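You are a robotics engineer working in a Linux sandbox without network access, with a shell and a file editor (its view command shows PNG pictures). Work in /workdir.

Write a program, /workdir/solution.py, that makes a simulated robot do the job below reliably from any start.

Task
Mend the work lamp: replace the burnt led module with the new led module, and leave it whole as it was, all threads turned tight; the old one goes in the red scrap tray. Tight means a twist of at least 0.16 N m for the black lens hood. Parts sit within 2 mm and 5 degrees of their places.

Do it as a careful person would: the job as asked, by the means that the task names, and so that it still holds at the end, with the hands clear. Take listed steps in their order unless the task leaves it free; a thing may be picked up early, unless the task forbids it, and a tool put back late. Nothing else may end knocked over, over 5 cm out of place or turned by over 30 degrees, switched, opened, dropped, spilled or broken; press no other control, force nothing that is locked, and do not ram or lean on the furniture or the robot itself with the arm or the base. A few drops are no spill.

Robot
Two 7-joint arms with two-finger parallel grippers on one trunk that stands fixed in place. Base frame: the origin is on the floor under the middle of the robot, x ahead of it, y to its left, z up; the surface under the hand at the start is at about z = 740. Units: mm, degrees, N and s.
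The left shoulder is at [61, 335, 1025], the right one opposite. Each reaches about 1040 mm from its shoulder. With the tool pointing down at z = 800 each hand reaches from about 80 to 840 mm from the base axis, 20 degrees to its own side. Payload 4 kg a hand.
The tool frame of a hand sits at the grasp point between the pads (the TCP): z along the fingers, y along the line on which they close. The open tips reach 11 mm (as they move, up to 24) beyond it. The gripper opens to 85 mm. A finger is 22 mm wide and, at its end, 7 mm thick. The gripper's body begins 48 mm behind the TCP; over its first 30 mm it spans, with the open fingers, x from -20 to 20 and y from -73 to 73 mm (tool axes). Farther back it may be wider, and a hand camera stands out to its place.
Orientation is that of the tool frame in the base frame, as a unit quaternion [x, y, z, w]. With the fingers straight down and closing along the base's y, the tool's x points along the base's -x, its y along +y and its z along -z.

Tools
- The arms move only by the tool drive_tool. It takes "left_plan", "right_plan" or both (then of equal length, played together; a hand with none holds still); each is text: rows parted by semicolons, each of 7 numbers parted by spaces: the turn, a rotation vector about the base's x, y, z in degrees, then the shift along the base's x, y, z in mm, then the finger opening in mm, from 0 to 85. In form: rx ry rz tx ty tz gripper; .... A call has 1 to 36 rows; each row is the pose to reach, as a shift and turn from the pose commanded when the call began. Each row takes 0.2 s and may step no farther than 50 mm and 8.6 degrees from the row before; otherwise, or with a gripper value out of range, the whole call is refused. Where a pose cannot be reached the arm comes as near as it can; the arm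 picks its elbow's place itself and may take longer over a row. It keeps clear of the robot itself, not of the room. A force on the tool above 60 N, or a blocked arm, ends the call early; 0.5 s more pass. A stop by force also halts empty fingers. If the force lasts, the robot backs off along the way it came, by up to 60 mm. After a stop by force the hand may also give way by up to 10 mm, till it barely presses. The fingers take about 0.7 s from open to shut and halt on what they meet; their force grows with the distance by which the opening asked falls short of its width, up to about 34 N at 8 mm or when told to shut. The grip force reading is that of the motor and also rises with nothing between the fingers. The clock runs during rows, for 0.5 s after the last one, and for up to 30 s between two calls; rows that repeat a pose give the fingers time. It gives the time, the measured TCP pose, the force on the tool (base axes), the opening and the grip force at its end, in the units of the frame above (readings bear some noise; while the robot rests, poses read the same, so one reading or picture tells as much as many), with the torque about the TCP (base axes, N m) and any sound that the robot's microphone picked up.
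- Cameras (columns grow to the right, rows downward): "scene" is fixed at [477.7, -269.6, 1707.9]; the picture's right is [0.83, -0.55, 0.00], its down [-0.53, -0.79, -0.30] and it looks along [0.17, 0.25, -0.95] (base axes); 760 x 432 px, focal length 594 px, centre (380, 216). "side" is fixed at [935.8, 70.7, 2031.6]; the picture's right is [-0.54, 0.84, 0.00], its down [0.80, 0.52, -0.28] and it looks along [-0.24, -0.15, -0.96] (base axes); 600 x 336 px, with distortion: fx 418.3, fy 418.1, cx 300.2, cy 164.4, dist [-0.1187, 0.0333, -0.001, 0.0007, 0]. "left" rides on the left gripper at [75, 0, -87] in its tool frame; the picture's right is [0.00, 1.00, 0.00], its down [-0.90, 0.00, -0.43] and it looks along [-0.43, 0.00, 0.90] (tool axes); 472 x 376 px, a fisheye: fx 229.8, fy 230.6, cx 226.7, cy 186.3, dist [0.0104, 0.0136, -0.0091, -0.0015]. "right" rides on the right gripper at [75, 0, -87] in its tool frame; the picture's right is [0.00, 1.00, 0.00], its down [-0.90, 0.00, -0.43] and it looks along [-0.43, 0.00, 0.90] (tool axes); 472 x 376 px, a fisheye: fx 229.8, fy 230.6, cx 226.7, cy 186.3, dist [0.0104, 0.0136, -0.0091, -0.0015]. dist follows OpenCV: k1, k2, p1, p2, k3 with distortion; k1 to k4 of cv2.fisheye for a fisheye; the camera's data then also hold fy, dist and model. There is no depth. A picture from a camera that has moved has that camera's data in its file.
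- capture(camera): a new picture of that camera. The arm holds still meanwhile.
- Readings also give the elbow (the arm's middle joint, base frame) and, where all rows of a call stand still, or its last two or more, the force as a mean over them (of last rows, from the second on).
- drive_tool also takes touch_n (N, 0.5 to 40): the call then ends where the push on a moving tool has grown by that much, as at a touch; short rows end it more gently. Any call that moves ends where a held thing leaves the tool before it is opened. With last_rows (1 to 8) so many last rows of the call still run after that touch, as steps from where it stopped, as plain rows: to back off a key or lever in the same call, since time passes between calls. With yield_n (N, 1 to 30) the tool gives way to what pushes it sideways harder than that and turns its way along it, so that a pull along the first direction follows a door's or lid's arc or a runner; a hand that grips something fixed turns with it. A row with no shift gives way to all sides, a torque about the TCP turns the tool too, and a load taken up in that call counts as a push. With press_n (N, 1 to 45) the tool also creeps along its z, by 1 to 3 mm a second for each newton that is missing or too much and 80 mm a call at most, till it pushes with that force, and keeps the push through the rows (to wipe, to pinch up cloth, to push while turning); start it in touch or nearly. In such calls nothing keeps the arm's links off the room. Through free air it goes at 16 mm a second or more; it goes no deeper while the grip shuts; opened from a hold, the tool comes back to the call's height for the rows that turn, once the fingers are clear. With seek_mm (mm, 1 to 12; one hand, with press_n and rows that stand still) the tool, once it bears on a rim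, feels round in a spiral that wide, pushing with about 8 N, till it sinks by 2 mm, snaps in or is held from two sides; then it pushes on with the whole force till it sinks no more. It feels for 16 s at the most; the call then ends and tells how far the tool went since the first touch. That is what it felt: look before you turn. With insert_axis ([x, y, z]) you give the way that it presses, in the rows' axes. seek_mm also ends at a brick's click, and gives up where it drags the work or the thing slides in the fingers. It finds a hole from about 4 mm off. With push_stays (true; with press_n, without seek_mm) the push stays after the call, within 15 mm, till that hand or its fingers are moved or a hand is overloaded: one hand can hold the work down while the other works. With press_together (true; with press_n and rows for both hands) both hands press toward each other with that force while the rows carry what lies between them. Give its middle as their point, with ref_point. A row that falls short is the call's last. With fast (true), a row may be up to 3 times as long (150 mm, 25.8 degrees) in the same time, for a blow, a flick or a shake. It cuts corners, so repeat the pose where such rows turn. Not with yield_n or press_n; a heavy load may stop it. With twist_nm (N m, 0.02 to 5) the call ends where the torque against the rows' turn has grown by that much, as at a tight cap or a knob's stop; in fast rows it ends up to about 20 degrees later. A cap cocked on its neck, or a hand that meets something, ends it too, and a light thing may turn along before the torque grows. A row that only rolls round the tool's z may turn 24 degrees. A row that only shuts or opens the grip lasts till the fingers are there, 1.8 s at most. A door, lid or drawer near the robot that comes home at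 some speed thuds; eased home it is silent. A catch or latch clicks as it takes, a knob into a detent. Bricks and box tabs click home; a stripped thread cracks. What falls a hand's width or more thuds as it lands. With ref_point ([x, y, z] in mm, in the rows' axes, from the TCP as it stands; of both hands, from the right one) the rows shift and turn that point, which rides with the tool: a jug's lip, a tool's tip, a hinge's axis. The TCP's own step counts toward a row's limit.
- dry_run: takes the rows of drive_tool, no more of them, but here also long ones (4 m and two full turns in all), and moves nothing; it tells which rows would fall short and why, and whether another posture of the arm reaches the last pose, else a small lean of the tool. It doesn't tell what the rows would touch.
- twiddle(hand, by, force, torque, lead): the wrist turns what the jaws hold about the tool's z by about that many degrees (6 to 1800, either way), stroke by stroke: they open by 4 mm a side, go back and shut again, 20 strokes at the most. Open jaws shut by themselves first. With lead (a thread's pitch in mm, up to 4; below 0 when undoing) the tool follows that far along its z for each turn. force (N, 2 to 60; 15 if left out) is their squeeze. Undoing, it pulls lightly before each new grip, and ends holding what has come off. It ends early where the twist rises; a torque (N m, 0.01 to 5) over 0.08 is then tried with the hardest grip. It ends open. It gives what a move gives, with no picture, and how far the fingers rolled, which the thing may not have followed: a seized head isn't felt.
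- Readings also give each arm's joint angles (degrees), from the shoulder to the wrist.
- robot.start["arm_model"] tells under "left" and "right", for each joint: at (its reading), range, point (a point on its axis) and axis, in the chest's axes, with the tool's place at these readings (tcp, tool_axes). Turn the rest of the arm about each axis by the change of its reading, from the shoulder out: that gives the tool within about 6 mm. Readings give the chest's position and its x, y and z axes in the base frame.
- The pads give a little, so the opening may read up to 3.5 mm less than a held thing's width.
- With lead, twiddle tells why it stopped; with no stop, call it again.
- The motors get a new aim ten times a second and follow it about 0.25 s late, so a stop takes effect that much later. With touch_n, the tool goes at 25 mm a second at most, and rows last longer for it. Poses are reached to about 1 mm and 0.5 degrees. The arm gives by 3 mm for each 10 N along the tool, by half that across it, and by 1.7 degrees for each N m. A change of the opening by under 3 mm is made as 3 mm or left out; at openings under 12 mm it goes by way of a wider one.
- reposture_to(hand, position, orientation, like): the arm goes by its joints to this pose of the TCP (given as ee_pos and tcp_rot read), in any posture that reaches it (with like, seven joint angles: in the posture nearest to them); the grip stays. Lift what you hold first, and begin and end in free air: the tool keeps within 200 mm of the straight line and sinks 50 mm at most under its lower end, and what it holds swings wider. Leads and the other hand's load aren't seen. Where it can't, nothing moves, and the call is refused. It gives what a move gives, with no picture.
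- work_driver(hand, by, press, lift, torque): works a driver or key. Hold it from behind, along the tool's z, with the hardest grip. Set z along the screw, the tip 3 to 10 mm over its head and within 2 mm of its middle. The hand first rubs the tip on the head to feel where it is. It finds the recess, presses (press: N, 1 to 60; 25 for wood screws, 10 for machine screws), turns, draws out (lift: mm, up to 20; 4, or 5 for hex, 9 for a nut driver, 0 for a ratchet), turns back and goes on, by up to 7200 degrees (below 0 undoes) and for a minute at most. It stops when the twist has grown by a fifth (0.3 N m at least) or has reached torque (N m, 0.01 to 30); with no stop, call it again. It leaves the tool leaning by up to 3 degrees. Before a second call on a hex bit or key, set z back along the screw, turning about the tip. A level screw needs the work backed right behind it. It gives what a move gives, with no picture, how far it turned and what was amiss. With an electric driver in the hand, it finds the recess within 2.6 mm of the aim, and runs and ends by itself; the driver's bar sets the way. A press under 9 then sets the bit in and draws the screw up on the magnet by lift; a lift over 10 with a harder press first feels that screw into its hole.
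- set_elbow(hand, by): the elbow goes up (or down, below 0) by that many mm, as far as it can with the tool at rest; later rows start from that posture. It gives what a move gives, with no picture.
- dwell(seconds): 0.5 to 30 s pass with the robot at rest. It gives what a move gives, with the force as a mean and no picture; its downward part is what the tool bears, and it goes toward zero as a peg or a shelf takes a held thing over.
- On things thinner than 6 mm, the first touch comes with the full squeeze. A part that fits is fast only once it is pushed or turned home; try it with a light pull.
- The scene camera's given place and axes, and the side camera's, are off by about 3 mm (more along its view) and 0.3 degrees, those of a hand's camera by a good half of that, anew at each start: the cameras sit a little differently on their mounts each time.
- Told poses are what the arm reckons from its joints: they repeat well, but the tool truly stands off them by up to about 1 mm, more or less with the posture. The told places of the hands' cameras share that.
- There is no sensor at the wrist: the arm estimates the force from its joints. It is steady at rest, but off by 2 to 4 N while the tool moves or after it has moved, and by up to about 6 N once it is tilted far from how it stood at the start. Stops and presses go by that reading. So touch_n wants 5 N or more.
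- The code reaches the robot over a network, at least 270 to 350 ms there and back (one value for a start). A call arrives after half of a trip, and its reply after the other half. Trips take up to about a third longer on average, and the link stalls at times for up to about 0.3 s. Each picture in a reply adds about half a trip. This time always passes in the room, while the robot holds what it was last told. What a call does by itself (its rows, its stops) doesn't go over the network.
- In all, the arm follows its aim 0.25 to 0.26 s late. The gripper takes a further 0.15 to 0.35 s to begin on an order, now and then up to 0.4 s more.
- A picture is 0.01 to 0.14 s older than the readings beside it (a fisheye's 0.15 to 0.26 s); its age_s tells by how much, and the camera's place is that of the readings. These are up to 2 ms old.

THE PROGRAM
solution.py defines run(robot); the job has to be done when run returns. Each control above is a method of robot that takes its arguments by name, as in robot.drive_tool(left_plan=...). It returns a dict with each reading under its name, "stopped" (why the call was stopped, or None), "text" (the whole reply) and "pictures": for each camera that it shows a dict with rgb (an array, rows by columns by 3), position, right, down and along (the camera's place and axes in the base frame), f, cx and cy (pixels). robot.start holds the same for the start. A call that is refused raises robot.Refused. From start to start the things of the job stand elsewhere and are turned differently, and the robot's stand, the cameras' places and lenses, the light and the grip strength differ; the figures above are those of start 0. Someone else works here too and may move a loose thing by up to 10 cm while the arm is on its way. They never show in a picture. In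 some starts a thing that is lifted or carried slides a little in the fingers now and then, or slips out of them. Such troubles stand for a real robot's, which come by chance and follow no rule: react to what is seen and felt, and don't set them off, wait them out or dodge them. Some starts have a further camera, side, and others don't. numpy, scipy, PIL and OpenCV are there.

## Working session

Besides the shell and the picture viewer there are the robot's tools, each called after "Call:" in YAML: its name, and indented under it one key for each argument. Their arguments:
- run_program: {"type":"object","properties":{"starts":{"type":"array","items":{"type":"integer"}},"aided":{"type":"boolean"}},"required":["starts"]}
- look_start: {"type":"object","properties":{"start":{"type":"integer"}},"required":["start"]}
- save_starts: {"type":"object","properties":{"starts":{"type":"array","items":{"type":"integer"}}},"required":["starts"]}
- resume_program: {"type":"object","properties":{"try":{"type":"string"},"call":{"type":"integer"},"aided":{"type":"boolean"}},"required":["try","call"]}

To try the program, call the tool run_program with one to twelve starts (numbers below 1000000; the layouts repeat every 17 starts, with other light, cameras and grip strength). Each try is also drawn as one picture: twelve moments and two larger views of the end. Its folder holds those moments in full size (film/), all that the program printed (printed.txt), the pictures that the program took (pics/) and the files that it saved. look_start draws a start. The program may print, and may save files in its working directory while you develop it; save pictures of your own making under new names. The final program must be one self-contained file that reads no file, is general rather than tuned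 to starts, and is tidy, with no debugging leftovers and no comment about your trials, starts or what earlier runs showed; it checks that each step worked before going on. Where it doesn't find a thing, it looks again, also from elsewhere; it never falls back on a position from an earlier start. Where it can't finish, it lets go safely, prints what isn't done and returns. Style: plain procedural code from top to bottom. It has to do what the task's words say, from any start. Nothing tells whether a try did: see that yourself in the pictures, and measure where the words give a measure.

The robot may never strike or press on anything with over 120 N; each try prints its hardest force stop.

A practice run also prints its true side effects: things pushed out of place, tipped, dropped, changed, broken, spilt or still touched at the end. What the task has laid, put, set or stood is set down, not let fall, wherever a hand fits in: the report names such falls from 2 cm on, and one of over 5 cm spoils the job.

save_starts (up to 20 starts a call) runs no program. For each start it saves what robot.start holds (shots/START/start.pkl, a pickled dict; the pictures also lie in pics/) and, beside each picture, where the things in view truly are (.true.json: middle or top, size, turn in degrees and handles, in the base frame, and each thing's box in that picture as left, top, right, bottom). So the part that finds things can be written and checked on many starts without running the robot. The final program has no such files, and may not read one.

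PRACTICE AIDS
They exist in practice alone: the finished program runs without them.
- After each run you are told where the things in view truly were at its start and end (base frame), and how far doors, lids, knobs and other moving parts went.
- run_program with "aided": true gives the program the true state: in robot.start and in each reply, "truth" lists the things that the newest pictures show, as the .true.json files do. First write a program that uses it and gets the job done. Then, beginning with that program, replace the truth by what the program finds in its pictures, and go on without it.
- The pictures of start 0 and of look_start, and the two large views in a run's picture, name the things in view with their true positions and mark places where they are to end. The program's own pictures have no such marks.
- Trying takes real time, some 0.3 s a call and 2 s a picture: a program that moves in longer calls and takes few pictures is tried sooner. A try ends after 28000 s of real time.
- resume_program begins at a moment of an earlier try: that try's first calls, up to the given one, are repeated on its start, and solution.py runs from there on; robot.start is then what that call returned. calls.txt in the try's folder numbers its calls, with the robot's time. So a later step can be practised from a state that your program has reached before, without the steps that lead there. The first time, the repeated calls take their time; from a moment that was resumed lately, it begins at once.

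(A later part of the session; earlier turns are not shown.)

```bash
cd /workdir && cat src/e_*.py src/f_*.py
```

```text
# ---------------------------------------------------------------- room on the table

AREA = grid((600, 0), 560, 4, TABLE)


def chart(view):
    """Note where the picture shows bare table."""
    near = apart(AREA, view.position) < 1.8 * (view.position[2] - TABLE)
    S.bare |= ndimage.binary_opening(near & (sample(view, view.table, AREA) > 0.6), np.ones((3, 3)))


def covered(name, margin):
    x, y, yaw = S.place[name]
    along, across = (np.abs((AREA - (x, y, 0)) @ unit(yaw + turn)) for turn in (0, 90))
    return (along < SIZE[name][0] / 2 + margin) & (across < SIZE[name][1] / 2 + margin)


def relief(without=None, margin=2):
    """Heights over the table, grown by some cells; the unknown counts as low at its edge and tall farther in."""
    unknown = ~S.bare
    behind = np.cumsum(S.bare, 0) > 0
    heights = unknown * 30 + behind * 6 * np.maximum(ndimage.distance_transform_edt(unknown) - 3, 0)
    for name in S.place:
        if name != without:
            heights = np.maximum(heights, covered(name, 2) * SIZE[name][2])
    return ndimage.maximum_filter(heights, 2 * margin + 1)


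def read_map(values, points):
    cells = np.round((np.asarray(points) - AREA[0, 0])[..., :2] / 4).astype(int).clip(0, len(AREA) - 1)
    return values[cells[..., 0], cells[..., 1]]


def room(heights, points):
    """How far points are from everything that stands on the table, and from its edge."""
    return read_map(4 * ndimage.distance_transform_edt(heights == 0) + 8, points)


def fits(hand, p, angles, heights, opening=85.0, reserve=0.0):
    """Whether the hand can come down to p (one or many) without touching anything."""
    tips = [(x, k * y, FINGERTIP) for x in (-11, 11) for y in (opening / 2, opening / 2 + 12) for k in (-1, 1)]
    points = p[..., None, :] + attitude(*angles).apply(np.vstack([HULL, tips]))
    below = read_map(heights, points)
    free = ((below == 0) | (points[..., 2] > TABLE + below)).all(-1)
    return free & (np.maximum(stretch(hand, p, angles), stretch(hand, p * (1, 1, 0) + TRAVEL * UP, angles)) < REACH - reserve)


def switch_end(lamp):
    """TCP and angles of the left hand that holds the lamp."""
    return placed(lamp, (-48, 0, TABLE + 24)), (wrap(lamp[..., 2].mean() + 180, 90), -60)


def hood_end(lamp):
    """TCP and angles of the right hand that holds the lamp down."""
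    return placed(lamp, (47, 0, TABLE + 27)), (wrap(lamp[..., 2].mean() + 180, 90), 32)


def workable(lamps, heights, reserve=0.0):
    """Whether both hands can do their parts at lamps of one yaw."""
    return ((abs(wrap(lamps[..., 2], -90) + 90) < 30 - reserve / 2)
            & (room(heights, placed(lamps, [(u, 0, 0) for u in range(-75, 76, 25)])).min(-1) > 45 + reserve)
            & fits('left', *switch_end(lamps), heights, reserve=15 + reserve)
            & fits('right', *hood_end(lamps), heights, reserve=15 + reserve)
            & fits('right', socket(lamps, LID + 27), (0,), heights, reserve=15 + reserve))


def leverage(lamp):
    """How far from its shoulder the left wrist is when it pulls the module; nearer, it pulls harder."""
    return apart(placed(lamp, (SOCKET - 280, 0, 0)), SHOULDER['left'])


def work_pose():
    """The nearest pose of the lamp that is well workable; None if it is best left where it is."""
    lamp, heights = S.place['lamp'], relief('lamp')
    choices = [lamp] if workable(lamp, heights) else []
    if choices and leverage(lamp) < S.leverage + 20:
        return None
    for yaw in np.unique(np.clip(wrap(lamp[2], -90) + np.arange(-30, 31, 10), -110, -70)):
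        lamps = grid(lamp, 240, 12, yaw).reshape(-1, 3)
        choices += list(lamps[workable(lamps, heights, 12)])
    if not choices:
        raise Trouble('there is no room to work on the lamp')
    best = min(choices, key=lambda pose: 80 * (pose is not lamp) + apart(pose, lamp) + abs(wrap(pose[2] - lamp[2]))
               + 5 * max(0, leverage(pose) - S.leverage))
    return None if best is lamp else best


def free_spot(name, hands, near):
    """The best place to set a thing down: roomy, in reach, out of the hands' way at the lamp."""
    spots = AREA[::3, ::3].reshape(-1, 3)
    space = room(relief(), spots)
    cost = apart(spots, near) + 8 * np.maximum(0, 85 - space) + 1e4 * (space < SIZE[name][0] / 2 + 25)
    for first, last, berth in ((-75, 100, 125), (-300, -75, 175 * S.holding)):
        lane = placed(S.place['lamp'], [(u, 0, 0) for u in range(first, last + 1, 25)])
        cost += 8 * np.maximum(0, berth - apart(spots[:, None], lane).min(-1))
    for hand in hands:
        cost += 1e4 * (stretch(hand, spots + (TRAVEL - TABLE) * UP, (0,)) > REACH - 25)
    cost += 1e4 * (spots[:, 0] < 330)
    if cost.min() >= 1e4:
        raise Trouble('there is no room for the ' + name)
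    return spots[np.argmin(cost)]


def meeting_place():
    """Where the hands pass the module on: near the lamp, over open table."""
    spots, heights = grid((550, 20), 120, 12, TRAVEL).reshape(-1, 3), relief()
    cost = apart(spots, socket(S.place['lamp'])) + 8 * np.maximum(0, 130 - room(heights, spots))
    for back in (0, 60, 120):
        cost += 1e4 * ~fits('left', spots + (0, back, -5), (270, 90), heights, reserve=20)
    cost += 1e4 * ~fits('right', spots, (0,), heights, reserve=20)
    return spots[np.argmin(cost)] + 55 * UP * (cost.min() >= 1e4)


# ---------------------------------------------------------------- looking

def sight(view, name):
    """The pose at which the picture shows a thing, or None."""
    if 'module' not in name:
        return {'lamp': find_lamp, 'tray': find_tray, 'hood': find_hood, 'reflector': find_reflector}[name](view)
    others = [S.place[other] for other in S.place if 'module' in other and other != name]
    return spot_module(view, view.silver if name == 'new module' else view.burnt, others)


def nearer_hand(p):
    return 'right' if apart(p, SHOULDER['right']) < max(700, apart(p, SHOULDER['left'])) else 'left'


def hover(hand, p, z=TRAVEL, turns=(0, -45, 45, -90, 90, -135, 135)):
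    """A picture from straight above p, with the TCP at height z if there is room for that."""
    if not (S.holding and hand == 'right'):
        rest(OTHER[hand])
    heights = relief()
    for height, turn in itertools.product((z, z + 20, TRAVEL, TRAVEL + 60), turns):
        yaw = midway(hand, p) + turn
        angles = leaning(hand, p + CAMERA[0] * unit(yaw), yaw)
        spot = at(p - attitude(*angles).apply(CAMERA), height)
        if fits(hand, spot - 8 * UP, angles, heights, S.opening[hand], reserve=-8):
            travel(hand, spot, angles)
            view = look(hand)
            chart(view)
            return view
    raise Trouble('the %s hand cannot look at %s' % (hand, np.round(p[:2])))


def search(name):
    """Look for a thing all over the table."""
    for hand in ('left', 'right') if name == 'tray' else ('right', 'left'):
        rest(OTHER[hand])
        for p, yaw in itertools.product(LOOKOUTS[hand], (90, 200)):
            travel(hand, p, (yaw,), within=4)
            pose = sight(look(hand), name)
            if pose is not None:
                S.place[name] = pose
                return
    raise Trouble('the %s is nowhere to be seen' % name)


def examine(hand, name, **where):
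    """Find a thing's exact pose from close above it; returns the picture that showed it."""
    z = TABLE + (75 if 'module' in name else 130 if name == 'tray' else 110)
    for height in (z, TRAVEL + 50, z, z, z):
        view = hover(hand, S.place[name], height, **where)
        pose = sight(view, name)
        if pose is None and height > z:
            search(name)
        elif pose is not None:
            S.place[name] = pose
            if height == z and apart(view.position, pose) < 15:
                return view
    raise Trouble('the %s does not show clearly' % name)


def examine_lying(hand, **where):
    """Find the new module exactly; returns the picture, or None if it doesn't lie flat."""
    for _ in range(2):
        view = examine(hand, 'new module', **where)
        pose = fit_module(view, S.place['new module'])
        if pose is not None:
            S.place['new module'] = pose
            return view
    return None


def examine_socket(hand, **where):
    """Find the socket from straight above it, by its rim or else by the case; returns the picture."""
    for _ in range(2):
        view = hover(hand, socket(S.place['lamp']), TABLE + 115, **where)
        lamp = fit_socket(view, S.place['lamp'])
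        if lamp is not None:
            S.place['lamp'] = lamp
            break
        examine(hand, 'lamp')
    return view


def expect_in_socket(part):
    view = examine_socket('right')
    seen = uppermost(view, S.place['lamp'])
    if seen != part:
        raise Trouble('the socket shows: %s; expected: %s' % (seen, part))
    return view


def calibrate(hand, name):
    """Two looks from opposite sides tell by how much a camera is off on its mount."""
    for _ in range(3):
        if hand in S.calibrated:
            return
        looks = []
        for turns in ((-90, -45, -135, -160), (90, 135, 45, 160)):
            view = examine_socket(hand, turns=turns) if name == 'lamp' else examine_lying(hand, turns=turns)
            if view is None:
                raise Trouble('the %s does not show clearly' % name)
            looks.append((view.tool.as_matrix(), S.place[name]))
        (first, p), (second, q) = looks
        if apart(p, q) < 9:
            S.mount_error[hand][:2] += np.linalg.solve((first - second)[:2, :2], (q - p)[:2])
            S.calibrated.add(hand)


def confirm(hand, name, tolerance=7.0):
    """A last look before the hand goes down, in case the thing was moved meanwhile."""
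    pose = sight(look(hand), name)
    if pose is None or apart(pose, S.place[name]) > tolerance:
        if pose is not None:
            S.place[name] = pose
        raise Trouble('the %s is no longer where it was' % name)


def survey():
    """Map the table and find the lamp, the tray and the new module."""
    views = []
    for hand in ('right', 'left'):
        rest(hand)
        views.append(look(hand))
    for hand in ('left', 'right'):
        rest(OTHER[hand])
        travel(hand, LOOKOUTS[hand][0], (90,), within=4)
        views.append(look(hand))
    for view in views:
        chart(view)
    for name in ('lamp', 'tray', 'new module'):
        found = [(pose, -apart(pose, view.position)) for view in views for pose in [sight(view, name)] if pose is not None]
        if found:
            S.place[name] = best_of(found)
        else:
            search(name)
        S.bare |= covered(name, 20)
```

```bash
cd /workdir && cat src/g_*.py
```

```text
# ---------------------------------------------------------------- handling

def pinch(hand, p, angles, opening, heights):
    """The TCP at which the pads meet p, or None if there is no room for the hand."""
    turned = attitude(*angles)
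    spot = p - turned.apply(PAD * UP)
    tips = turned.apply([(x, y * (opening / 2 + 7), FINGERTIP) for x in (-11, 11) for y in (-1, 1)])
    spot[2] = max(spot[2], TABLE + 2 - tips[:, 2].min())
    if abs(angles[0] - midway(hand, p)) < 158 and fits(hand, spot, angles, heights, opening, reserve=-8):
        return spot
    return None


def pick(hand, name, choices, opening):
    """Take a thing off the table by the first choice of pinch point and angles that leaves room."""
    for heights, (p, angles) in itertools.product([relief(name), relief(name, 0)], choices):
        spot = pinch(hand, p, angles, opening, heights)
        if spot is not None:
            travel(hand, at(spot, max(spot[2] + 20, TABLE + SIZE[name][2] + 32)), angles, opening)
            confirm(hand, name)
            reach_down(hand, spot)
            grasp(hand, name)
            carry(hand, name)
            return spot
    raise Trouble('there is no room to take the ' + name)


def put(hand, p, angles, pose, margin=14):
    """Lower what the hand carries till it bears, with the TCP at about p, and let go of it at that pose."""
    move(hand, p + margin * UP, angles)
    if not touch(hand, p - margin * UP, 6):
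        raise Trouble('nothing takes the %s over' % S.load[hand])
    S.place[S.load[hand]] = pose
    grip(hand, min(85, width(hand) + 17))
    rise(hand)


def both_ways(hand, p, yaw):
    return sorted((wrap(yaw + k, midway(hand, p)) for k in (0, 180)), key=lambda y: abs(y - midway(hand, p)))


def shift_lamp(goal):
    """Carry the lamp to the goal, just off the table where the way is free."""
    hand = nearer_hand((S.place['lamp'] + goal) / 2)
    examine(hand, 'lamp')
    lamp = S.place['lamp']
    turn = wrap(goal[2] - lamp[2])
    way = np.linspace(lamp, at(goal, lamp[2] + turn), 8)
    free = (room(relief('lamp'), placed(way, box_rim(134, 58)[0])) > 8).all()
    lift = (6 if free else 36) * UP
    start, end = (placed(pose, (-16, 0, TABLE + 22)) for pose in (lamp, goal))
    far, turned = max((start, 0), (end, turn), key=lambda stop: apart(stop[0], SHOULDER[hand]))
    yaws = np.array(both_ways(hand, start, lamp[2] + turn / 2)) - turn / 2
    spot = pick(hand, 'lamp', [(start, (yaw, *leaning(hand, far, yaw + turned)[1:])) for yaw in yaws], 80)
    S.home.append(lamp)
    target = placed(at(end, turn), spot - at(start, 0))
    move(hand, spot + lift)
    move(hand, target + lift, S.angles[hand] + (turn, 0, 0), step=15)
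    put(hand, target, None, goal, margin=6)


def ready_lamp():
    """If need be, move the lamp to where both hands can work on it."""
    hand = nearer_hand(S.place['lamp'])
    examine(hand, 'lamp')
    calibrate(hand, 'lamp')
    goal = work_pose()
    if goal is not None:
        shift_lamp(goal)
        examine('right', 'lamp')
    calibrate('right', 'lamp')
    examine_socket('right')


def hold_lamp():
    """The left hand takes the lamp by its switch end."""
    if not S.holding:
        ready_lamp()
        rest('right')
        p, angles = switch_end(S.place['lamp'])
        travel('left', p + 50 * UP, angles, 85)
        confirm('left', 'lamp', 10)
        reach_down('left', p)
        grasp('left', 'lamp')
        S.holding = True
        examine('right', 'lamp')


def over_socket(z, opening=None):
    p = socket(S.place['lamp'], z)
    travel('right', p, (midway('right', p) - 70,), opening, within=0.7)


def turn_hood(way, **options):
    """Turn the hood on (1) or off (-1); returns why the hand stopped and how far it rolled."""
    rolled = 0.0
    for _ in range(3):
        reply = call('twiddle', hand='right', by=900 * way, force=40, lead=2 * way, **options)
        take_bearings('right')
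        rolled += abs(float(reply['text'].split('fingers rolled:')[1].split()[0]))
        S.opening['right'] = 0 if width('right') < 62 else 75
        if reply['stopped']:
            break
    return reply['stopped'] or '', rolled


def set_down(hand):
    """Stand or lay what the hand carries on a free spot; an upright module is tipped to lie flat."""
    name = S.load[hand]
    if name == 'lamp':
        return put(hand, at(tcp(hand), TABLE + 38), None, at(tcp(hand), 0))
    if hand == 'left':
        withdraw()
    if 'module' in name:
        spot = free_spot(name, SHOULDER, tcp(hand))
    else:
        spot = free_spot(name, [hand], placed(S.place['lamp'], (80, -130, 0)))
    angles = (midway(hand, spot), -60, 0) if S.upright else (S.angles[hand][0], 0, 0)
    p = at(spot - attitude(*angles).apply(PAD * UP), TABLE + GRIP_HEIGHT[name])
    travel(hand, at(p, TRAVEL), angles, within=4)
    put(hand, p, angles, at(spot, 0))
    S.upright = False


def fetch(name):
    """The right hand takes up a parked part."""
    examine('right', name)
    p = at(S.place[name], TABLE + GRIP_HEIGHT[name] - PAD)
    choices = [(p, leaning('right', p, midway('right', p) + turn)) for turn in (-70, -92, -48, -115, -25, -3, 20, 42, 65)]
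    pick('right', name, choices, SIZE[name][0] + 20)


def take_module(hand, name):
    """Take a module off the table from above, across its length and by its middle if there is room."""
    module = S.place[name]
    points = placed(module, np.vstack([np.zeros(3), circle(6, count=4)]) + (TABLE + 10) * UP)
    yaws = both_ways(hand, module, module[2]) + both_ways(hand, module, module[2] + 90)
    pick(hand, name, [(p, leaning(hand, p, yaw)) for yaw in yaws for p in points], 42)


def lift_off_lamp(name, module):
    """Take a module that came to rest on the lamp, with the fingertips no lower than the collar."""
    p = at(module, LID + 7.5 + FINGERTIP)
    travel('right', p + 35 * UP, both_ways('right', p, module[2])[:1], 40)
    if touch('right', p, 5):
        move('right', tcp('right') + 0.5 * UP)
    grasp('right', name)
    carry('right', name)
    set_down('right')


def recover(name):
    """Find out where a thing that slipped came to rest, and take it out of the way if need be."""
    S.upright = False
    rest('left')
    rest('right')
    if name != 'lamp':
        view = examine('right', 'lamp')
        module = find_loose_module(view, S.place['lamp']) if 'module' in name else None
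        if uppermost(examine_socket('right'), S.place['lamp']) == name:
            return S.astray.pop(name)
        if module is not None:
            return lift_off_lamp(name, module)
    S.place[name] = S.astray[name]
    if name != 'old module' or not holds_scrap(examine('left', 'tray'), S.place['tray']):
        examine(nearer_hand(S.place[name]), name)
    del S.astray[name]
    if name in ('hood', 'reflector') and not workable(S.place['lamp'], relief('lamp')):
        fetch(name)
        set_down('right')


def get_clear():
    """Back to a safe state: both hands empty, and every part either in the lamp or on the table."""
    for hand in ('right', 'left'):
        if not S.load[hand] and not (hand == 'left' and S.holding):
            if S.opening[hand] < width(hand) - 3:
                grip(hand, min(85, width(hand) + 16))
            rise(hand, max(TRAVEL, tcp(hand)[2] + 35 * (hand == 'right')))
    for hand in sorted(SHOULDER, key=lambda hand: bool(S.load[hand])):
        if S.load[hand]:
            set_down(hand)
        rest(hand)


def let_go():
    """Leave the hands empty and clear, as far as that can be done."""
    for _ in range(3):
        try:
            return get_clear()
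        except (Trouble, S.robot.Refused) as trouble:
            print('Trouble in letting go: %s.' % trouble)


def persist(step):
    """Do a step; after a mishap, get clear and begin it again."""
    for attempt in range(5):
        try:
            if attempt:
                get_clear()
            for name in list(S.astray):
                recover(name)
            return step()
        except (Trouble, S.robot.Refused) as trouble:
            print('Trouble: %s.' % trouble)
    raise Trouble('too many attempts')


# ---------------------------------------------------------------- the job

def take_off_hood():
    if 'hood' in S.place:
        return
    hold_lamp()
    expect_in_socket('hood')
    over_socket(LID + 75, 85)
    reach_down('right', socket(S.place['lamp'], LID + GRIP_HEIGHT['hood']))
    grasp('right', 'hood')
    if 'come off' not in turn_hood(-1)[0]:
        grasp('right', 'hood')
    start = S.aim['right'][0]
    if drive('right', start + 12 * UP, step=2, touch_n=8) and holds('right'):
        move('right', start)
        raise Trouble('the hood does not come off')
    carry('right', 'hood')
    set_down('right')


def take_off_reflector():
    """The lens sits in the reflector's mouth, so both come out in one grip."""
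    if 'reflector' in S.place:
        return
    hold_lamp()
    expect_in_socket('reflector')
    over_socket(LID + 75, 62)
    reach_down('right', socket(S.place['lamp'], LID + GRIP_HEIGHT['reflector']))
    grasp('right', 'reflector')
    carry('right', 'reflector')
    set_down('right')


def pull_old_module():
    """The right hand holds the lamp down while the left one pulls."""
    hold_lamp()
    expect_in_socket('old module')
    lamp = S.place['lamp']
    p, angles = hood_end(lamp)
    travel('right', p + 50 * UP, angles, 85)
    reach_down('right', p)
    grasp('right', 'lamp')
    grip('left', 85)
    S.holding = False
    start, angles = switch_end(lamp)
    p = socket(lamp, LID + 22) - attitude(*angles).apply(17 * UP)
    move('left', at(start, p[2] + 25))
    move('left', p + 25 * UP, opening=36)
    reach_down('left', p)
    grasp('left', 'old module')
    drive('left', p + 28 * UP, step=3)
    if tcp('left')[2] < p[2] + 20:
        move('left', p, within=3)
        S.leverage = leverage(lamp) - 90
        raise Trouble('the old module sits too tight to be pulled at this reach')
    S.leverage = np.inf
    carry('left', 'old module')
    check_load('left')
    grip('right', 85)
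    rest('right')


def scrap_old_module():
    if 'old module' not in S.place:
        pull_old_module()
    elif holds_scrap(examine('left', 'tray'), S.place['tray']):
        return
    else:
        examine(nearer_hand(S.place['old module']), 'old module')
        if stretch('left', at(S.place['old module'], TRAVEL), (0,)) > REACH + 30:
            take_module('right', 'old module')
            set_down('right')
        examine('left', 'old module')
        take_module('left', 'old module')
    examine('left', 'tray')
    p = at(S.place['tray'], TABLE + 35)
    yaw = midway('left', p) - 145
    angles = np.add(leaning('left', p, yaw), (0, 10, 0))
    p -= at(attitude(*angles).apply(PAD * UP), 0)
    travel('left', p + 35 * UP, angles)
    confirm('left', 'tray', 18)
    put('left', p, angles, at(p, 0))
    if not holds_scrap(examine('left', 'tray'), S.place['tray']):
        raise Trouble('the old module is not in the tray')


def left_pinch():
    """Where and how the left hand takes the lying new module by its pin end, if it can."""
    module = S.place['new module']
    way = placed(module, (-12.5, 0, TABLE + 10)), (wrap(module[2], midway('left', module)), 0, 0)
    return None if pinch('left', *way, 40, relief('new module')) is None else way


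def lay_module_flat():
    """Tip the new module over if it stands on an end."""
    for turn in (0, 90, 180):
        hand = nearer_hand(S.place['new module'])
        if examine_lying(hand):
            return
        S.place['new module'][2] = midway(hand, S.place['new module']) + turn
        take_module(hand, 'new module')
        S.upright = True
        set_down(hand)
    raise Trouble('the new module does not lie flat')


def lay_module_ready():
    """Lay the new module where, and how, the left hand can take it."""
    module = S.place['new module']
    hand = nearer_hand(module)
    take_module(hand, 'new module')
    spot = free_spot('hood', SHOULDER, module)
    flip = S.angles[hand][0] - module[2]
    yaws = midway(hand, spot) + np.arange(-130, 131, 10)
    yaws = yaws[np.abs(wrap(yaws - flip - midway('left', spot))) < 110]
    angles = np.append(min(yaws, key=lambda yaw: abs(yaw - S.angles[hand][0])), S.angles[hand][1:])
    target = at(spot - attitude(*angles).apply(PAD * UP), S.aim[hand][0][2])
    travel(hand, at(target, TRAVEL), angles)
    put(hand, target, angles, at(spot, angles[0] - flip))


def take_new_module():
    """The left hand picks the module up, stands it upright and passes it to the right hand."""
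    lay_module_flat()
    if not left_pinch():
        lay_module_ready()
    calibrate('left', 'new module')
    if not (examine_lying('left') and left_pinch()):
        raise Trouble('the new module lies awkwardly')
    pick('left', 'new module', [left_pinch()], 40)
    meeting = meeting_place()
    travel('left', within_reach('left', meeting), (270,), within=4)
    move('left', meeting, (270, 90), within=0.7)
    p = meeting + (0, -PAD, 37)
    # With its pins in line along the pads, the module doesn't tip over when it is pushed.
    pins = fit_pins([(look('left'), at(p, 90), p[2])], 2)
    yaw = 90 if pins is None else wrap(90 + pins[2], 150, 180)
    travel('right', p + (0, -60, 75), (yaw,), 36)
    move('right', p + 28 * UP)
    reach_down('right', p)
    check_load('left')
    grasp('right', 'new module')
    grip('left', 85)
    carry('right', 'new module')
    S.upright = True


def measure_pins(holes):
    """Over the socket, the left camera watches the pins from below while the right hand turns."""
    p = at(holes, LID + 152)
    travel('right', p, (180,))
    yaw = next(yaw for yaw in range(270, 360, 5) if stretch('left', p - 37 * UP, (yaw, 90)) < REACH - 50)
    spot = p - 37 * UP - PAD * unit(yaw)
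    travel('left', within_reach('left', spot - 170 * unit(yaw) + 40 * UP), (yaw,), 85, within=4)
    move('left', spot - 130 * unit(yaw) + 20 * UP, (yaw, 90), within=4)
    move('left', spot)
    shots = []
    for yaw in (292, 225, 157, 90):
        move('right', p, (yaw,), within=0.7)
        shots.append((look('left'), at(tcp('right'), yaw), tcp('right')[2]))
    rest('left')
    return fit_pins(shots, 6)


def push_down(force):
    """Push till the force is reached; the arm flexes outward, so the push leans toward the shoulder."""
    p = tcp('right')
    drive('right', p + 40 * (0.2 * unit(midway('right', p)) - UP), step=2, touch_n=force)


def land(p):
    """Come down on p in short steps, each of which makes up for how far the arm is off."""
    aim = p.copy()
    move('right', p + 10 * UP)
    for height in (8, 6, 4, 2):
        drive('right', aim + height * UP)
        aim += 0.65 * at(p - tcp('right'), 0)
    touch('right', aim - 15 * UP, 5)
    return tcp('right')


def push_pins_in(holes, pins, force):
    """Push where the pins most likely meet the holes, spot after spot, till the module snaps in."""
    yaw = wrap(holes[2] - pins[2], midway('right', holes) - 55, 180)
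    p = at(holes - placed((0, 0, yaw), at(pins, 0)), LID + 40)
    spots = grid(p, 3, 0.1, 0)
    chance = np.exp(-apart(spots, p) ** 2 / 2)
    S.snapped = False
    move('right', p + 20 * UP, (yaw,))
    for _ in range(9):
        likeliest = np.argmax(ndimage.gaussian_filter(chance, 4))
        p = land(at(spots.reshape(-1, 3)[likeliest], p[2]))
        push_down(force)
        if S.snapped:
            return True
        if tcp('right')[2] < p[2] - 3:
            raise Trouble('the new module tips in the fingers')
        chance[apart(spots, p) < 0.7] *= 0.1
        rise('right', p[2] + 10)
    return False


def insert_module():
    """Plug the module in that the right hand holds; each round measures anew and pushes harder."""
    for force in (22, 30, 38):
        holes = find_holes(expect_in_socket('nothing'), S.place['lamp'])
        pins = None if holes is None else measure_pins(holes)
        if pins is not None and push_pins_in(holes, pins, force):
            grip('right', 30)
            S.upright = False
            return
    raise Trouble('the pins do not enter the socket')


def plug_in_new_module():
    if 'new module' in S.place:
        examine('right', 'lamp')
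        if stretch('left', *switch_end(S.place['lamp'])) > REACH:
            ready_lamp()
        take_new_module()
        insert_module()
    if uppermost(examine_socket('right'), S.place['lamp']) != 'new module':
        S.astray['new module'] = socket(S.place['lamp'], 0)
        raise Trouble('the new module is not in its socket')
    over_socket(LID + 55, 0)
    push_down(30)
    seated = tcp('right')[2] < LID + 44.5
    rise('right')
    grip('right', 85)
    if not seated:
        raise Trouble('the new module does not sit flat')


def put_back_reflector():
    take_off_reflector()
    hold_lamp()
    expect_in_socket('new module')
    fetch('reflector')
    seat = socket(S.place['lamp'], LID + GRIP_HEIGHT['reflector'])
    over_socket(LID + 70)
    touch('right', seat - 12 * UP, 5)
    if tcp('right')[2] > seat[2] + 4:
        press('right', 8, seek_mm=4)
    if tcp('right')[2] > seat[2] + 4:
        raise Trouble('the reflector does not sink into its seat')
    grip('right', 62)
    expect_in_socket('reflector')


def put_back_hood():
    take_off_hood()
    hold_lamp()
    expect_in_socket('reflector')
    fetch('hood')
    over_socket(LID + 85)
    touch('right', socket(S.place['lamp'], LID + 20))
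    if tcp('right')[2] > LID + 33.5:
        press('right', 8, seek_mm=3)
    S.load['right'] = None
    stopped, rolled = turn_hood(1, torque=0.3)
    grip('right', 85)
    rise('right')
    if 'torque' not in stopped or rolled < 800:
        raise Trouble('the hood does not come tight')


def put_back_lamp():
    rest('left')
    if S.home:
        shift_lamp(S.home[0])
    rest('left')
    rest('right')


def run(robot):
    S.robot, S.reply = robot, robot.start
    S.aim, S.angles, S.table_colour, S.place, S.astray = {}, {}, {}, {}, {}
    S.opening, S.load = {'left': 85.0, 'right': 85.0}, {'left': None, 'right': None}
    S.mount_error, S.calibrated = {'left': np.zeros(3), 'right': np.zeros(3)}, set()
    S.bare, S.home, S.leverage = np.zeros(AREA.shape[:2], bool), [], 600.0
    S.holding, S.upright, S.snapped = False, False, False
    for hand in ('left', 'right'):
        take_bearings(hand)
    steps = [survey, take_off_hood, take_off_reflector, scrap_old_module,
             plug_in_new_module, put_back_reflector, put_back_hood, put_back_lamp]
    try:
        while steps:
            persist(steps[0])
            steps.pop(0)
        print('The lamp is mended.')
    except Trouble as trouble:
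        print('Stopped: %s.' % trouble)
        print('Not done: %s.' % ', '.join(step.__name__.replace('_', ' ') for step in steps))
        let_go()
```

```bash
cd /workdir && cat dev/mk3.sh dev/log.py dev/br.sh dev/lg.sh dev/res.py dev/ed1.py | head -220; dev/mk3.sh dev/log.py; ls
```

```text
#!/bin/bash
cd /workdir; cat src/[a-g]_*.py "$@" > solution.py; python -m pyflakes solution.py 2>/dev/null; python -c "import solution"; wc -l solution.py


# ================= dev logging
import functools, traceback, time as _time
np.set_printoptions(precision=1, suppress=True, linewidth=200)
_LOG = open('log.txt', 'w'); _JO = open('joints.txt', 'w'); _T = {}; _D = [0]; _N = [0]
_NAMES = {'lamp': 'yellow lamp body', 'tray': 'red scrap tray', 'hood': 'black lens hood', 'reflector': 'reflector', 'new module': 'new led module', 'old module': 'burnt led module', 'lens': 'lens'}
def _log(*a): print('%6.1f #%d' % (S.reply['clock'], _N[0]), '  '*_D[0], *a, file=_LOG, flush=True)
def _truth(r):
    for t in r.get('truth', []) or []:
        if 'centre' in t: _T[t['name']] = t
def _tr(name):
    t = _T.get(_NAMES[name]); return None if t is None else (t['centre'], t['yaw'], t['tilt'])
_R = {}
def _rel():
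    for h in ('left', 'right'):
        n = getattr(S, 'load', {}).get(h)
        if not n: _R.pop(h, None); continue
        t = _T.get(_NAMES[n])
        if t is None or _NAMES[n] not in [x['name'] for x in S.reply.get('truth', [])]: continue
        v = np.append(tool(h).inv().apply(np.array(t['centre'])-tcp(h)), [wrap(t['yaw']-S.angles[h][0]), t['tilt']])
        if h not in _R or np.abs(v-_R[h])[:3].max() > 1.6 or (abs(S.angles[h][1:]).max() < 1 and max(abs(wrap(v[3]-_R[h][3], 0, 90)), abs(v[4]-_R[h][4])) > 2.5):
            _log('SLID' if h in _R and (n != 'old module' and h == 'right' or np.abs(v-_R[h])[:3].max() > 2.5) else 'held', h, n, v, 'at', tcp(h).round()); _R[h] = v
class _Robot:
    def __init__(self, r): self._r = r; self.start = r.start; self.Refused = r.Refused; _truth(r.start)
    def __getattr__(self, k):
        f = getattr(self._r, k)
        def g(**kw):
            r = f(**kw); _N[0] += 1; _truth(r)
            if k != 'capture':
                S.reply = r; _rel()
                _h = kw.get('hand') or ('left' if 'left_plan' in kw else 'right'); print(_N[0], _h, np.round(tcp(_h)), np.round(S.angles.get(_h, 0)), np.round(r[_h+'_joint angles']), np.round(r[_h+'_elbow']), 'w', width(_h), file=_JO, flush=True)
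                h = kw.get('hand') or ('left' if 'left_plan' in kw else 'right')
                ex = [l for l in r['text'].split('\n') if any(w in l for w in ('went', 'heard', 'rolled', 'stopped'))]
                if ex or 'press_n' in kw or k != 'drive_tool':
                    S.reply = r
                    _log('*', k, {a: b for a, b in kw.items() if 'plan' not in a}, h, np.array(r[h+'_ee_pos']), 'F', r[h+'_force'], 'w', r[h+'_gripper_width'], [e[:150].replace('the commanded pose', '').replace('the force on the tool changed by as much as was asked', 'TOUCH') for e in ex])
            return r
        return g
def _wrap(name, show=None):
    f = globals()[name]
    @functools.wraps(f)
    def g(*a, **k):
        short = [x if isinstance(x, (str, int, float)) else np.array(x) if isinstance(x, (np.ndarray, tuple)) else '.' for x in a]
        if not show: _log(name, *short); _D[0] += 1
        try:
            r = f(*a, **k)
        except Trouble as e:
            if not hasattr(e, 'seen'): e.seen = 1; _log('!! TROUBLE', e)
            raise
        finally:
            if not show: _D[0] -= 1
        if show: _log(name, *short, '->', show(r, *a))
        return r
    globals()[name] = g
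for _n in 'survey take_off_hood take_off_reflector pull_old_module scrap_old_module plug_in_new_module put_back_reflector put_back_hood put_back_lamp hold_lamp shift_lamp park fetch search take_new_module lay_module_ready measure_pins get_clear recover set_down push_pins_in lift_off_lamp take_module lay_module_flat insert_module let_go'.split():
    if _n in globals(): _wrap(_n)
_wrap('examine', lambda r, h, n: (S.place[n], 'true', _tr(n)))
_wrap('examine_socket', lambda r, h: (socket(S.place['lamp'], 0), 'true', socket((*_tr('lamp')[0][:2], _tr('lamp')[1]), 0)))
_wrap('confirm', lambda r, h, n, *a: ('true', _tr(n)))
_wrap('calibrate', lambda r, h, n: S.mount_error[h])
_wrap('grasp', lambda r, h, n: (tcp(h), width(h), S.reply[h+'_grip_force']))
_wrap('fit_pins', lambda r, s, p: (len(s), r, 'true', wrap(_tr('new module')[1]-s[-1][1][2], 0, 90), _tr('new module')[2]))
_wrap('uppermost', lambda r, *a: r)
_wrap('meeting_place', lambda r, *a: r)
_wrap('find_holes', lambda r, v, l: (r, socket(l)))
_drive = drive
def drive(hand, p, angles=None, step=40.0, **o):
    r = _drive(hand, p, angles, step, **o)
    miss = np.linalg.norm(tcp(hand)-p); skew = np.degrees((tool(hand)*S.aim[hand][1].inv()).magnitude())
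    if not r and not o and (miss > 5 or skew > 3): _log('SHORT', hand, np.array(p), np.array(S.angles[hand]), 'miss %.0f skew %.0f' % (miss, skew), S.reply[hand+'_joint angles'])
    return r
_run = run
def run(robot):
    _run(_Robot(robot))
    _log('END', {n: _tr(n) for n in _NAMES}, 'cpu', _time.process_time())
_wrap('examine_lying', lambda r, h: (r is not None, S.place['new module']))
_wrap('land', lambda r, p: (r - p).round(2).tolist())
_wrap('holds_scrap', lambda r, *a: r)
_wrap('find_loose_module', lambda r, *a: (r, _tr('old module'), _tr('new module')))
#!/bin/bash
# brief log
for r in "$@"; do for d in /workdir/runs/$r*; do echo "== $(basename $d)"; /workdir/dev/lg.sh $(basename $d) | grep -e '!!' -e SLI[DP] -e SHORT -e fit_pins -e 'touch_n.: [23][0-9]' -e seek -e 'torque' -e recover -e search -e 'left the tool' -e thud -e END | sed -e "s/'heard: /'/; s/{'hand.*} right//; s/the twist at the wrist rose to the torque asked for/TORQUE/; s/it sank and bears again, or is held from two sides/sank/" | cut -c1-${W:-150}; done; done
#!/bin/bash
# lg.sh run [from-pattern] : compact log
sed -e 's/array(//g; s/np.float64//g; s/  */ /g; s/the right tool went since the first touch/went/; s/; now lies on the row.*//; s/; is now the measured one//; s/stopped in row [0-9]* (\(left\|right\) hand)://; s/\* drive_tool //; s/\.0\([],)]\)/\1/g' /workdir/runs/$1/log.txt | awk -v p="${2:-.}" '$0~p{f=1} f' | cut -c1-230

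def _init(robot, left=None, right=None):
    robot = _Robot(robot)
    S.robot, S.reply = robot, robot.start
    S.aim, S.angles, S.table_colour, S.place = {}, {}, {}, {}
    S.opening = {h: (85.0 if width(h) > 84 else 0.0) for h in SHOULDER}; S.load = {'left': None, 'right': None}
    S.mount_error, S.calibrated = {'left': np.zeros(3), 'right': np.zeros(3)}, set()
    S.bare, S.holding, S.home, S.upright, S.astray = np.ones(AREA.shape[:2], bool), False, [], False, {}
    S.threaded = S.snapped = False
    for h in SHOULDER:
        y, t, s = (tool(h)*DOWN.inv()).as_euler('ZYX', degrees=True); S.angles[h] = np.array([wrap(y, 160), -t, s]); take_bearings(h)
def F(h='right'): return np.array(S.reply[h+'_force'])
def tr(*names):
    S.robot.capture(camera='left'); return [(n, _tr(n)) for n in names]
import re
def sub(f, a, b):
    s = open(f).read(); assert s.count(a) == 1, (f, a, s.count(a)); open(f, 'w').write(s.replace(a, b))
def fn(f, name, new):
    s = open(f).read()
    m = re.search(r'^def %s\(.*?(?=^\S(?!.*\):$)|^def |\Z)' % name, s, re.S | re.M)
    i = s.index('def %s(' % name); j = re.compile(r'\n\n+(?=[^\s])').search(s, i)
    j = j.start() + 1 if j else len(s)
    open(f, 'w').write(s[:i] + new.strip('\n') + '\n' + s[j:] if new.strip() else s[:i] + s[j:].lstrip('\n'))
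C, D, E_, F, G, B, A = ['/workdir/src/%s.py' % n for n in 'c_see d_find e_plan f_look g_job b_motion a_head'.split()]
1450 solution.py
dev
joints.txt
log.txt
pics
runs
shots
solution.py
src
start0
```

Call:
run_program:
  starts: [31,32,1,2,5,12]
  aided: true

```text
start 31: the program ran to its end; ended at 857 s after 345 calls; force stops 0; side effects: none; picture: runs/044_start31/film.png
truly, at the start (base frame, mm): yellow lamp body middle [626.0, -148.0, 765.0], turned -102.0 degrees; reflector middle [618.0, -182.0, 797.0], turned -102.0 degrees; lens middle [618.0, -182.0, 818.0], turned -102.0 degrees; new led module middle [663.0, -304.0, 750.0], turned 154.0 degrees; black lens hood middle [618.0, -182.0, 801.0], turned -102.0 degrees; burnt led module middle [618.0, -182.0, 788.0], turned -102.0 degrees; scrap tray top [712.0, 146.0, 744.0], turned -51.0 degrees
truly, at the end (base frame, mm): yellow lamp body middle [628.0, -148.0, 765.0], turned -102.0 degrees; reflector middle [621.0, -181.0, 797.0], turned -84.0 degrees; lens middle [621.0, -181.0, 818.0], turned -83.0 degrees; new led module middle [620.0, -182.0, 788.0], turned 78.0 degrees; black lens hood middle [620.0, -181.0, 801.0], turned -15.0 degrees; burnt led module middle [721.0, 163.0, 754.0], turned -70.0 degrees; scrap tray top [712.0, 146.0, 744.0], turned -51.0 degrees; red scrap tray middle [712.0, 146.0, 754.0], turned -51.0 degrees; work lamp leaflet middle [874.0, -286.0, 873.0], turned -76.0 degrees
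The lamp is mended.

start 32: the program ran to its end; ended at 581 s after 278 calls; force stops 0; side effects: hl module is still touched; picture: runs/044_start32/film.png
truly, at the start (base frame, mm): yellow lamp body middle [529.0, -22.0, 765.0], turned -102.0 degrees; reflector middle [522.0, -56.0, 797.0], turned -102.0 degrees; lens middle [522.0, -56.0, 818.0], turned -102.0 degrees; new led module middle [631.0, -341.0, 750.0], turned 177.0 degrees; black lens hood middle [522.0, -56.0, 801.0], turned -102.0 degrees; burnt led module middle [522.0, -56.0, 788.0], turned -102.0 degrees; scrap tray top [561.0, 134.0, 744.0], turned -88.0 degrees; red scrap tray middle [561.0, 134.0, 754.0], turned -88.0 degrees; work lamp leaflet middle [815.0, -344.0, 873.0], turned -100.0 degrees; returns carton middle [865.0, 270.0, 795.0], turned -84.0 degrees
truly, at the end (base frame, mm): yellow lamp body middle [518.0, -89.0, 765.0], turned -102.0 degrees; reflector middle [376.0, -248.0, 755.0], turned -102.0 degrees; lens middle [376.0, -248.0, 776.0], turned -102.0 degrees; new led module middle [399.0, -9.0, 865.0], turned -121.0 degrees; black lens hood middle [434.0, -199.0, 758.0], turned -12.0 degrees; burnt led module middle [573.0, 154.0, 754.0], turned -76.0 degrees; scrap tray top [561.0, 144.0, 744.0], turned -90.0 degrees; red scrap tray middle [561.0, 144.0, 754.0], turned -90.0 degrees
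truly, parts that move: light switch rocker turns from -7 (shut) to 7 (open) degrees: 7 at the start, 7 to 7 on the way, 7 at the end
Trouble: the new module tips in the fingers.
Trouble: the right hand does not reach [390. -18. 875.].
Trouble: the right hand does not reach [378. -18. 875.].
Trouble: the right hand does not reach [378. -18. 875.].
Trouble: the right hand does not reach [378. -18. 875.].
Stopped: too many attempts.
Not done: plug in new module, put back reflector, put back hood, put back lamp.
Trouble in letting go: the right hand does not reach [378. -18. 875.].
Trouble in letting go: the right hand does not reach [378. -18. 875.].
Trouble in letting go: the right hand does not reach [378. -18. 875.].

start 1: the program ran to its end; ended at 709 s after 274 calls; force stops 0; side effects: none; picture: runs/044_start1/film.png
truly, at the start (base frame, mm): yellow lamp body middle [560.0, -172.0, 765.0], turned -69.0 degrees; reflector middle [572.0, -204.0, 797.0], turned -69.0 degrees; lens middle [572.0, -204.0, 818.0], turned -69.0 degrees; new led module middle [299.0, -96.0, 750.0], turned 73.0 degrees; black lens hood middle [572.0, -204.0, 801.0], turned -69.0 degrees; burnt led module middle [572.0, -204.0, 788.0], turned -69.0 degrees; scrap tray top [390.0, 67.0, 744.0], turned -54.0 degrees; red scrap tray middle [390.0, 67.0, 754.0], turned -54.0 degrees; work lamp leaflet middle [774.0, -204.0, 873.0], turned -101.0 degrees
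truly, at the end (base frame, mm): yellow lamp body middle [559.0, -169.0, 765.0], turned -70.0 degrees; reflector middle [571.0, -201.0, 797.0], turned -51.0 degrees; lens middle [571.0, -200.0, 818.0], turned -51.0 degrees; new led module middle [571.0, -201.0, 788.0], turned 110.0 degrees; black lens hood middle [571.0, -201.0, 801.0], turned -108.0 degrees; burnt led module middle [403.0, 67.0, 754.0], turned -95.0 degrees; scrap tray top [390.0, 67.0, 744.0], turned -54.0 degrees; work lamp leaflet middle [774.0, -204.0, 873.0], turned -101.0 degrees; returns carton middle [815.0, 320.0, 795.0], turned -84.0 degrees; red scrap tray middle [390.0, 67.0, 754.0], turned -54.0 degrees
truly, parts that move: light switch rocker turns from -7 (shut) to 7 (open) degrees: 7 at the start, 7 to 7 on the way, 7 at the end
The lamp is mended.

start 2: the program ran to its end; ended at 836 s after 348 calls; force stops 0; side effects: none; picture: runs/044_start2/film.png
truly, at the start (base frame, mm): yellow lamp body middle [510.0, -70.0, 765.0], turned -174.0 degrees; reflector middle [476.0, -73.0, 797.0], turned -174.0 degrees; lens middle [476.0, -73.0, 818.0], turned -174.0 degrees; new led module middle [663.0, -284.0, 750.0], turned -154.0 degrees; black lens hood middle [476.0, -73.0, 801.0], turned -174.0 degrees; burnt led module middle [476.0, -73.0, 788.0], turned -174.0 degrees; scrap tray top [697.0, 29.0, 744.0], turned -124.0 degrees; red scrap tray middle [697.0, 29.0, 754.0], turned -124.0 degrees; work lamp leaflet middle [821.0, -357.0, 873.0], turned -96.0 degrees
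truly, at the end (base frame, mm): yellow lamp body middle [510.0, -70.0, 765.0], turned -174.0 degrees; reflector middle [476.0, -74.0, 797.0], turned -167.0 degrees; lens middle [476.0, -74.0, 818.0], turned -175.0 degrees; new led module middle [476.0, -74.0, 788.0], turned 6.0 degrees; black lens hood middle [476.0, -74.0, 801.0], turned -62.0 degrees; burnt led module middle [710.0, 29.0, 754.0], turned -82.0 degrees; scrap tray top [697.0, 29.0, 744.0], turned -124.0 degrees; work lamp leaflet middle [821.0, -357.0, 873.0], turned -96.0 degrees
The lamp is mended.

start 5: the program ran to its end; ended at 801 s after 337 calls; force stops 0; side effects: none; picture: runs/044_start5/film.png
truly, at the start (base frame, mm): yellow lamp body middle [652.0, 99.0, 765.0], turned -118.0 degrees; reflector middle [636.0, 69.0, 797.0], turned -118.0 degrees; lens middle [636.0, 69.0, 818.0], turned -118.0 degrees; new led module middle [555.0, -129.0, 750.0], turned 168.0 degrees; black lens hood middle [636.0, 69.0, 801.0], turned -118.0 degrees; burnt led module middle [636.0, 69.0, 788.0], turned -118.0 degrees; scrap tray top [596.0, 261.0, 744.0], turned -93.0 degrees; red scrap tray middle [596.0, 261.0, 754.0], turned -93.0 degrees
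truly, at the end (base frame, mm): yellow lamp body middle [653.0, 99.0, 765.0], turned -117.0 degrees; reflector middle [637.0, 68.0, 797.0], turned -132.0 degrees; lens middle [638.0, 68.0, 818.0], turned -132.0 degrees; new led module middle [637.0, 69.0, 788.0], turned 63.0 degrees; black lens hood middle [637.0, 68.0, 801.0], turned -51.0 degrees; burnt led module middle [607.0, 271.0, 754.0], turned -62.0 degrees; scrap tray top [596.0, 265.0, 744.0], turned -92.0 degrees; red scrap tray middle [596.0, 265.0, 754.0], turned -92.0 degrees; returns carton middle [865.0, 420.0, 795.0], turned -84.0 degrees
truly, parts that move: light switch rocker turns from -7 (shut) to 7 (open) degrees: 7 at the start, 7 to 7 on the way, 7 at the end
The lamp is mended.

start 12: the program ran to its end; ended at 838 s after 413 calls; force stops 0; side effects: none; picture: runs/044_start12/film.png
truly, at the start (base frame, mm): yellow lamp body middle [501.0, -2.0, 765.0], turned -91.0 degrees; reflector middle [500.0, -36.0, 797.0], turned -91.0 degrees; lens middle [500.0, -36.0, 818.0], turned -91.0 degrees; new led module middle [480.0, -205.0, 750.0], turned -57.0 degrees; black lens hood middle [500.0, -36.0, 801.0], turned -91.0 degrees; burnt led module middle [500.0, -36.0, 788.0], turned -91.0 degrees; scrap tray top [624.0, 236.0, 744.0], turned -115.0 degrees; red scrap tray middle [624.0, 236.0, 754.0], turned -115.0 degrees; work lamp leaflet middle [779.0, -95.0, 873.0], turned -78.0 degrees
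truly, at the end (base frame, mm): yellow lamp body middle [504.0, 1.0, 765.0], turned -91.0 degrees; reflector middle [503.0, -33.0, 797.0], turned -81.0 degrees; lens middle [503.0, -33.0, 818.0], turned -80.0 degrees; black lens hood middle [376.0, -174.0, 758.0], turned -175.0 degrees; burnt led module middle [629.0, 246.0, 754.0], turned -65.0 degrees; scrap tray top [624.0, 236.0, 744.0], turned -115.0 degrees; red scrap tray middle [624.0, 236.0, 754.0], turned -115.0 degrees
Trouble: the hood slipped out of the right hand.
Trouble: the hood is nowhere to be seen.
Trouble: the hood is nowhere to be seen.
Trouble: the hood is nowhere to be seen.
Trouble: the hood is nowhere to be seen.
Stopped: too many attempts.
Not done: put back hood, put back lamp.
```

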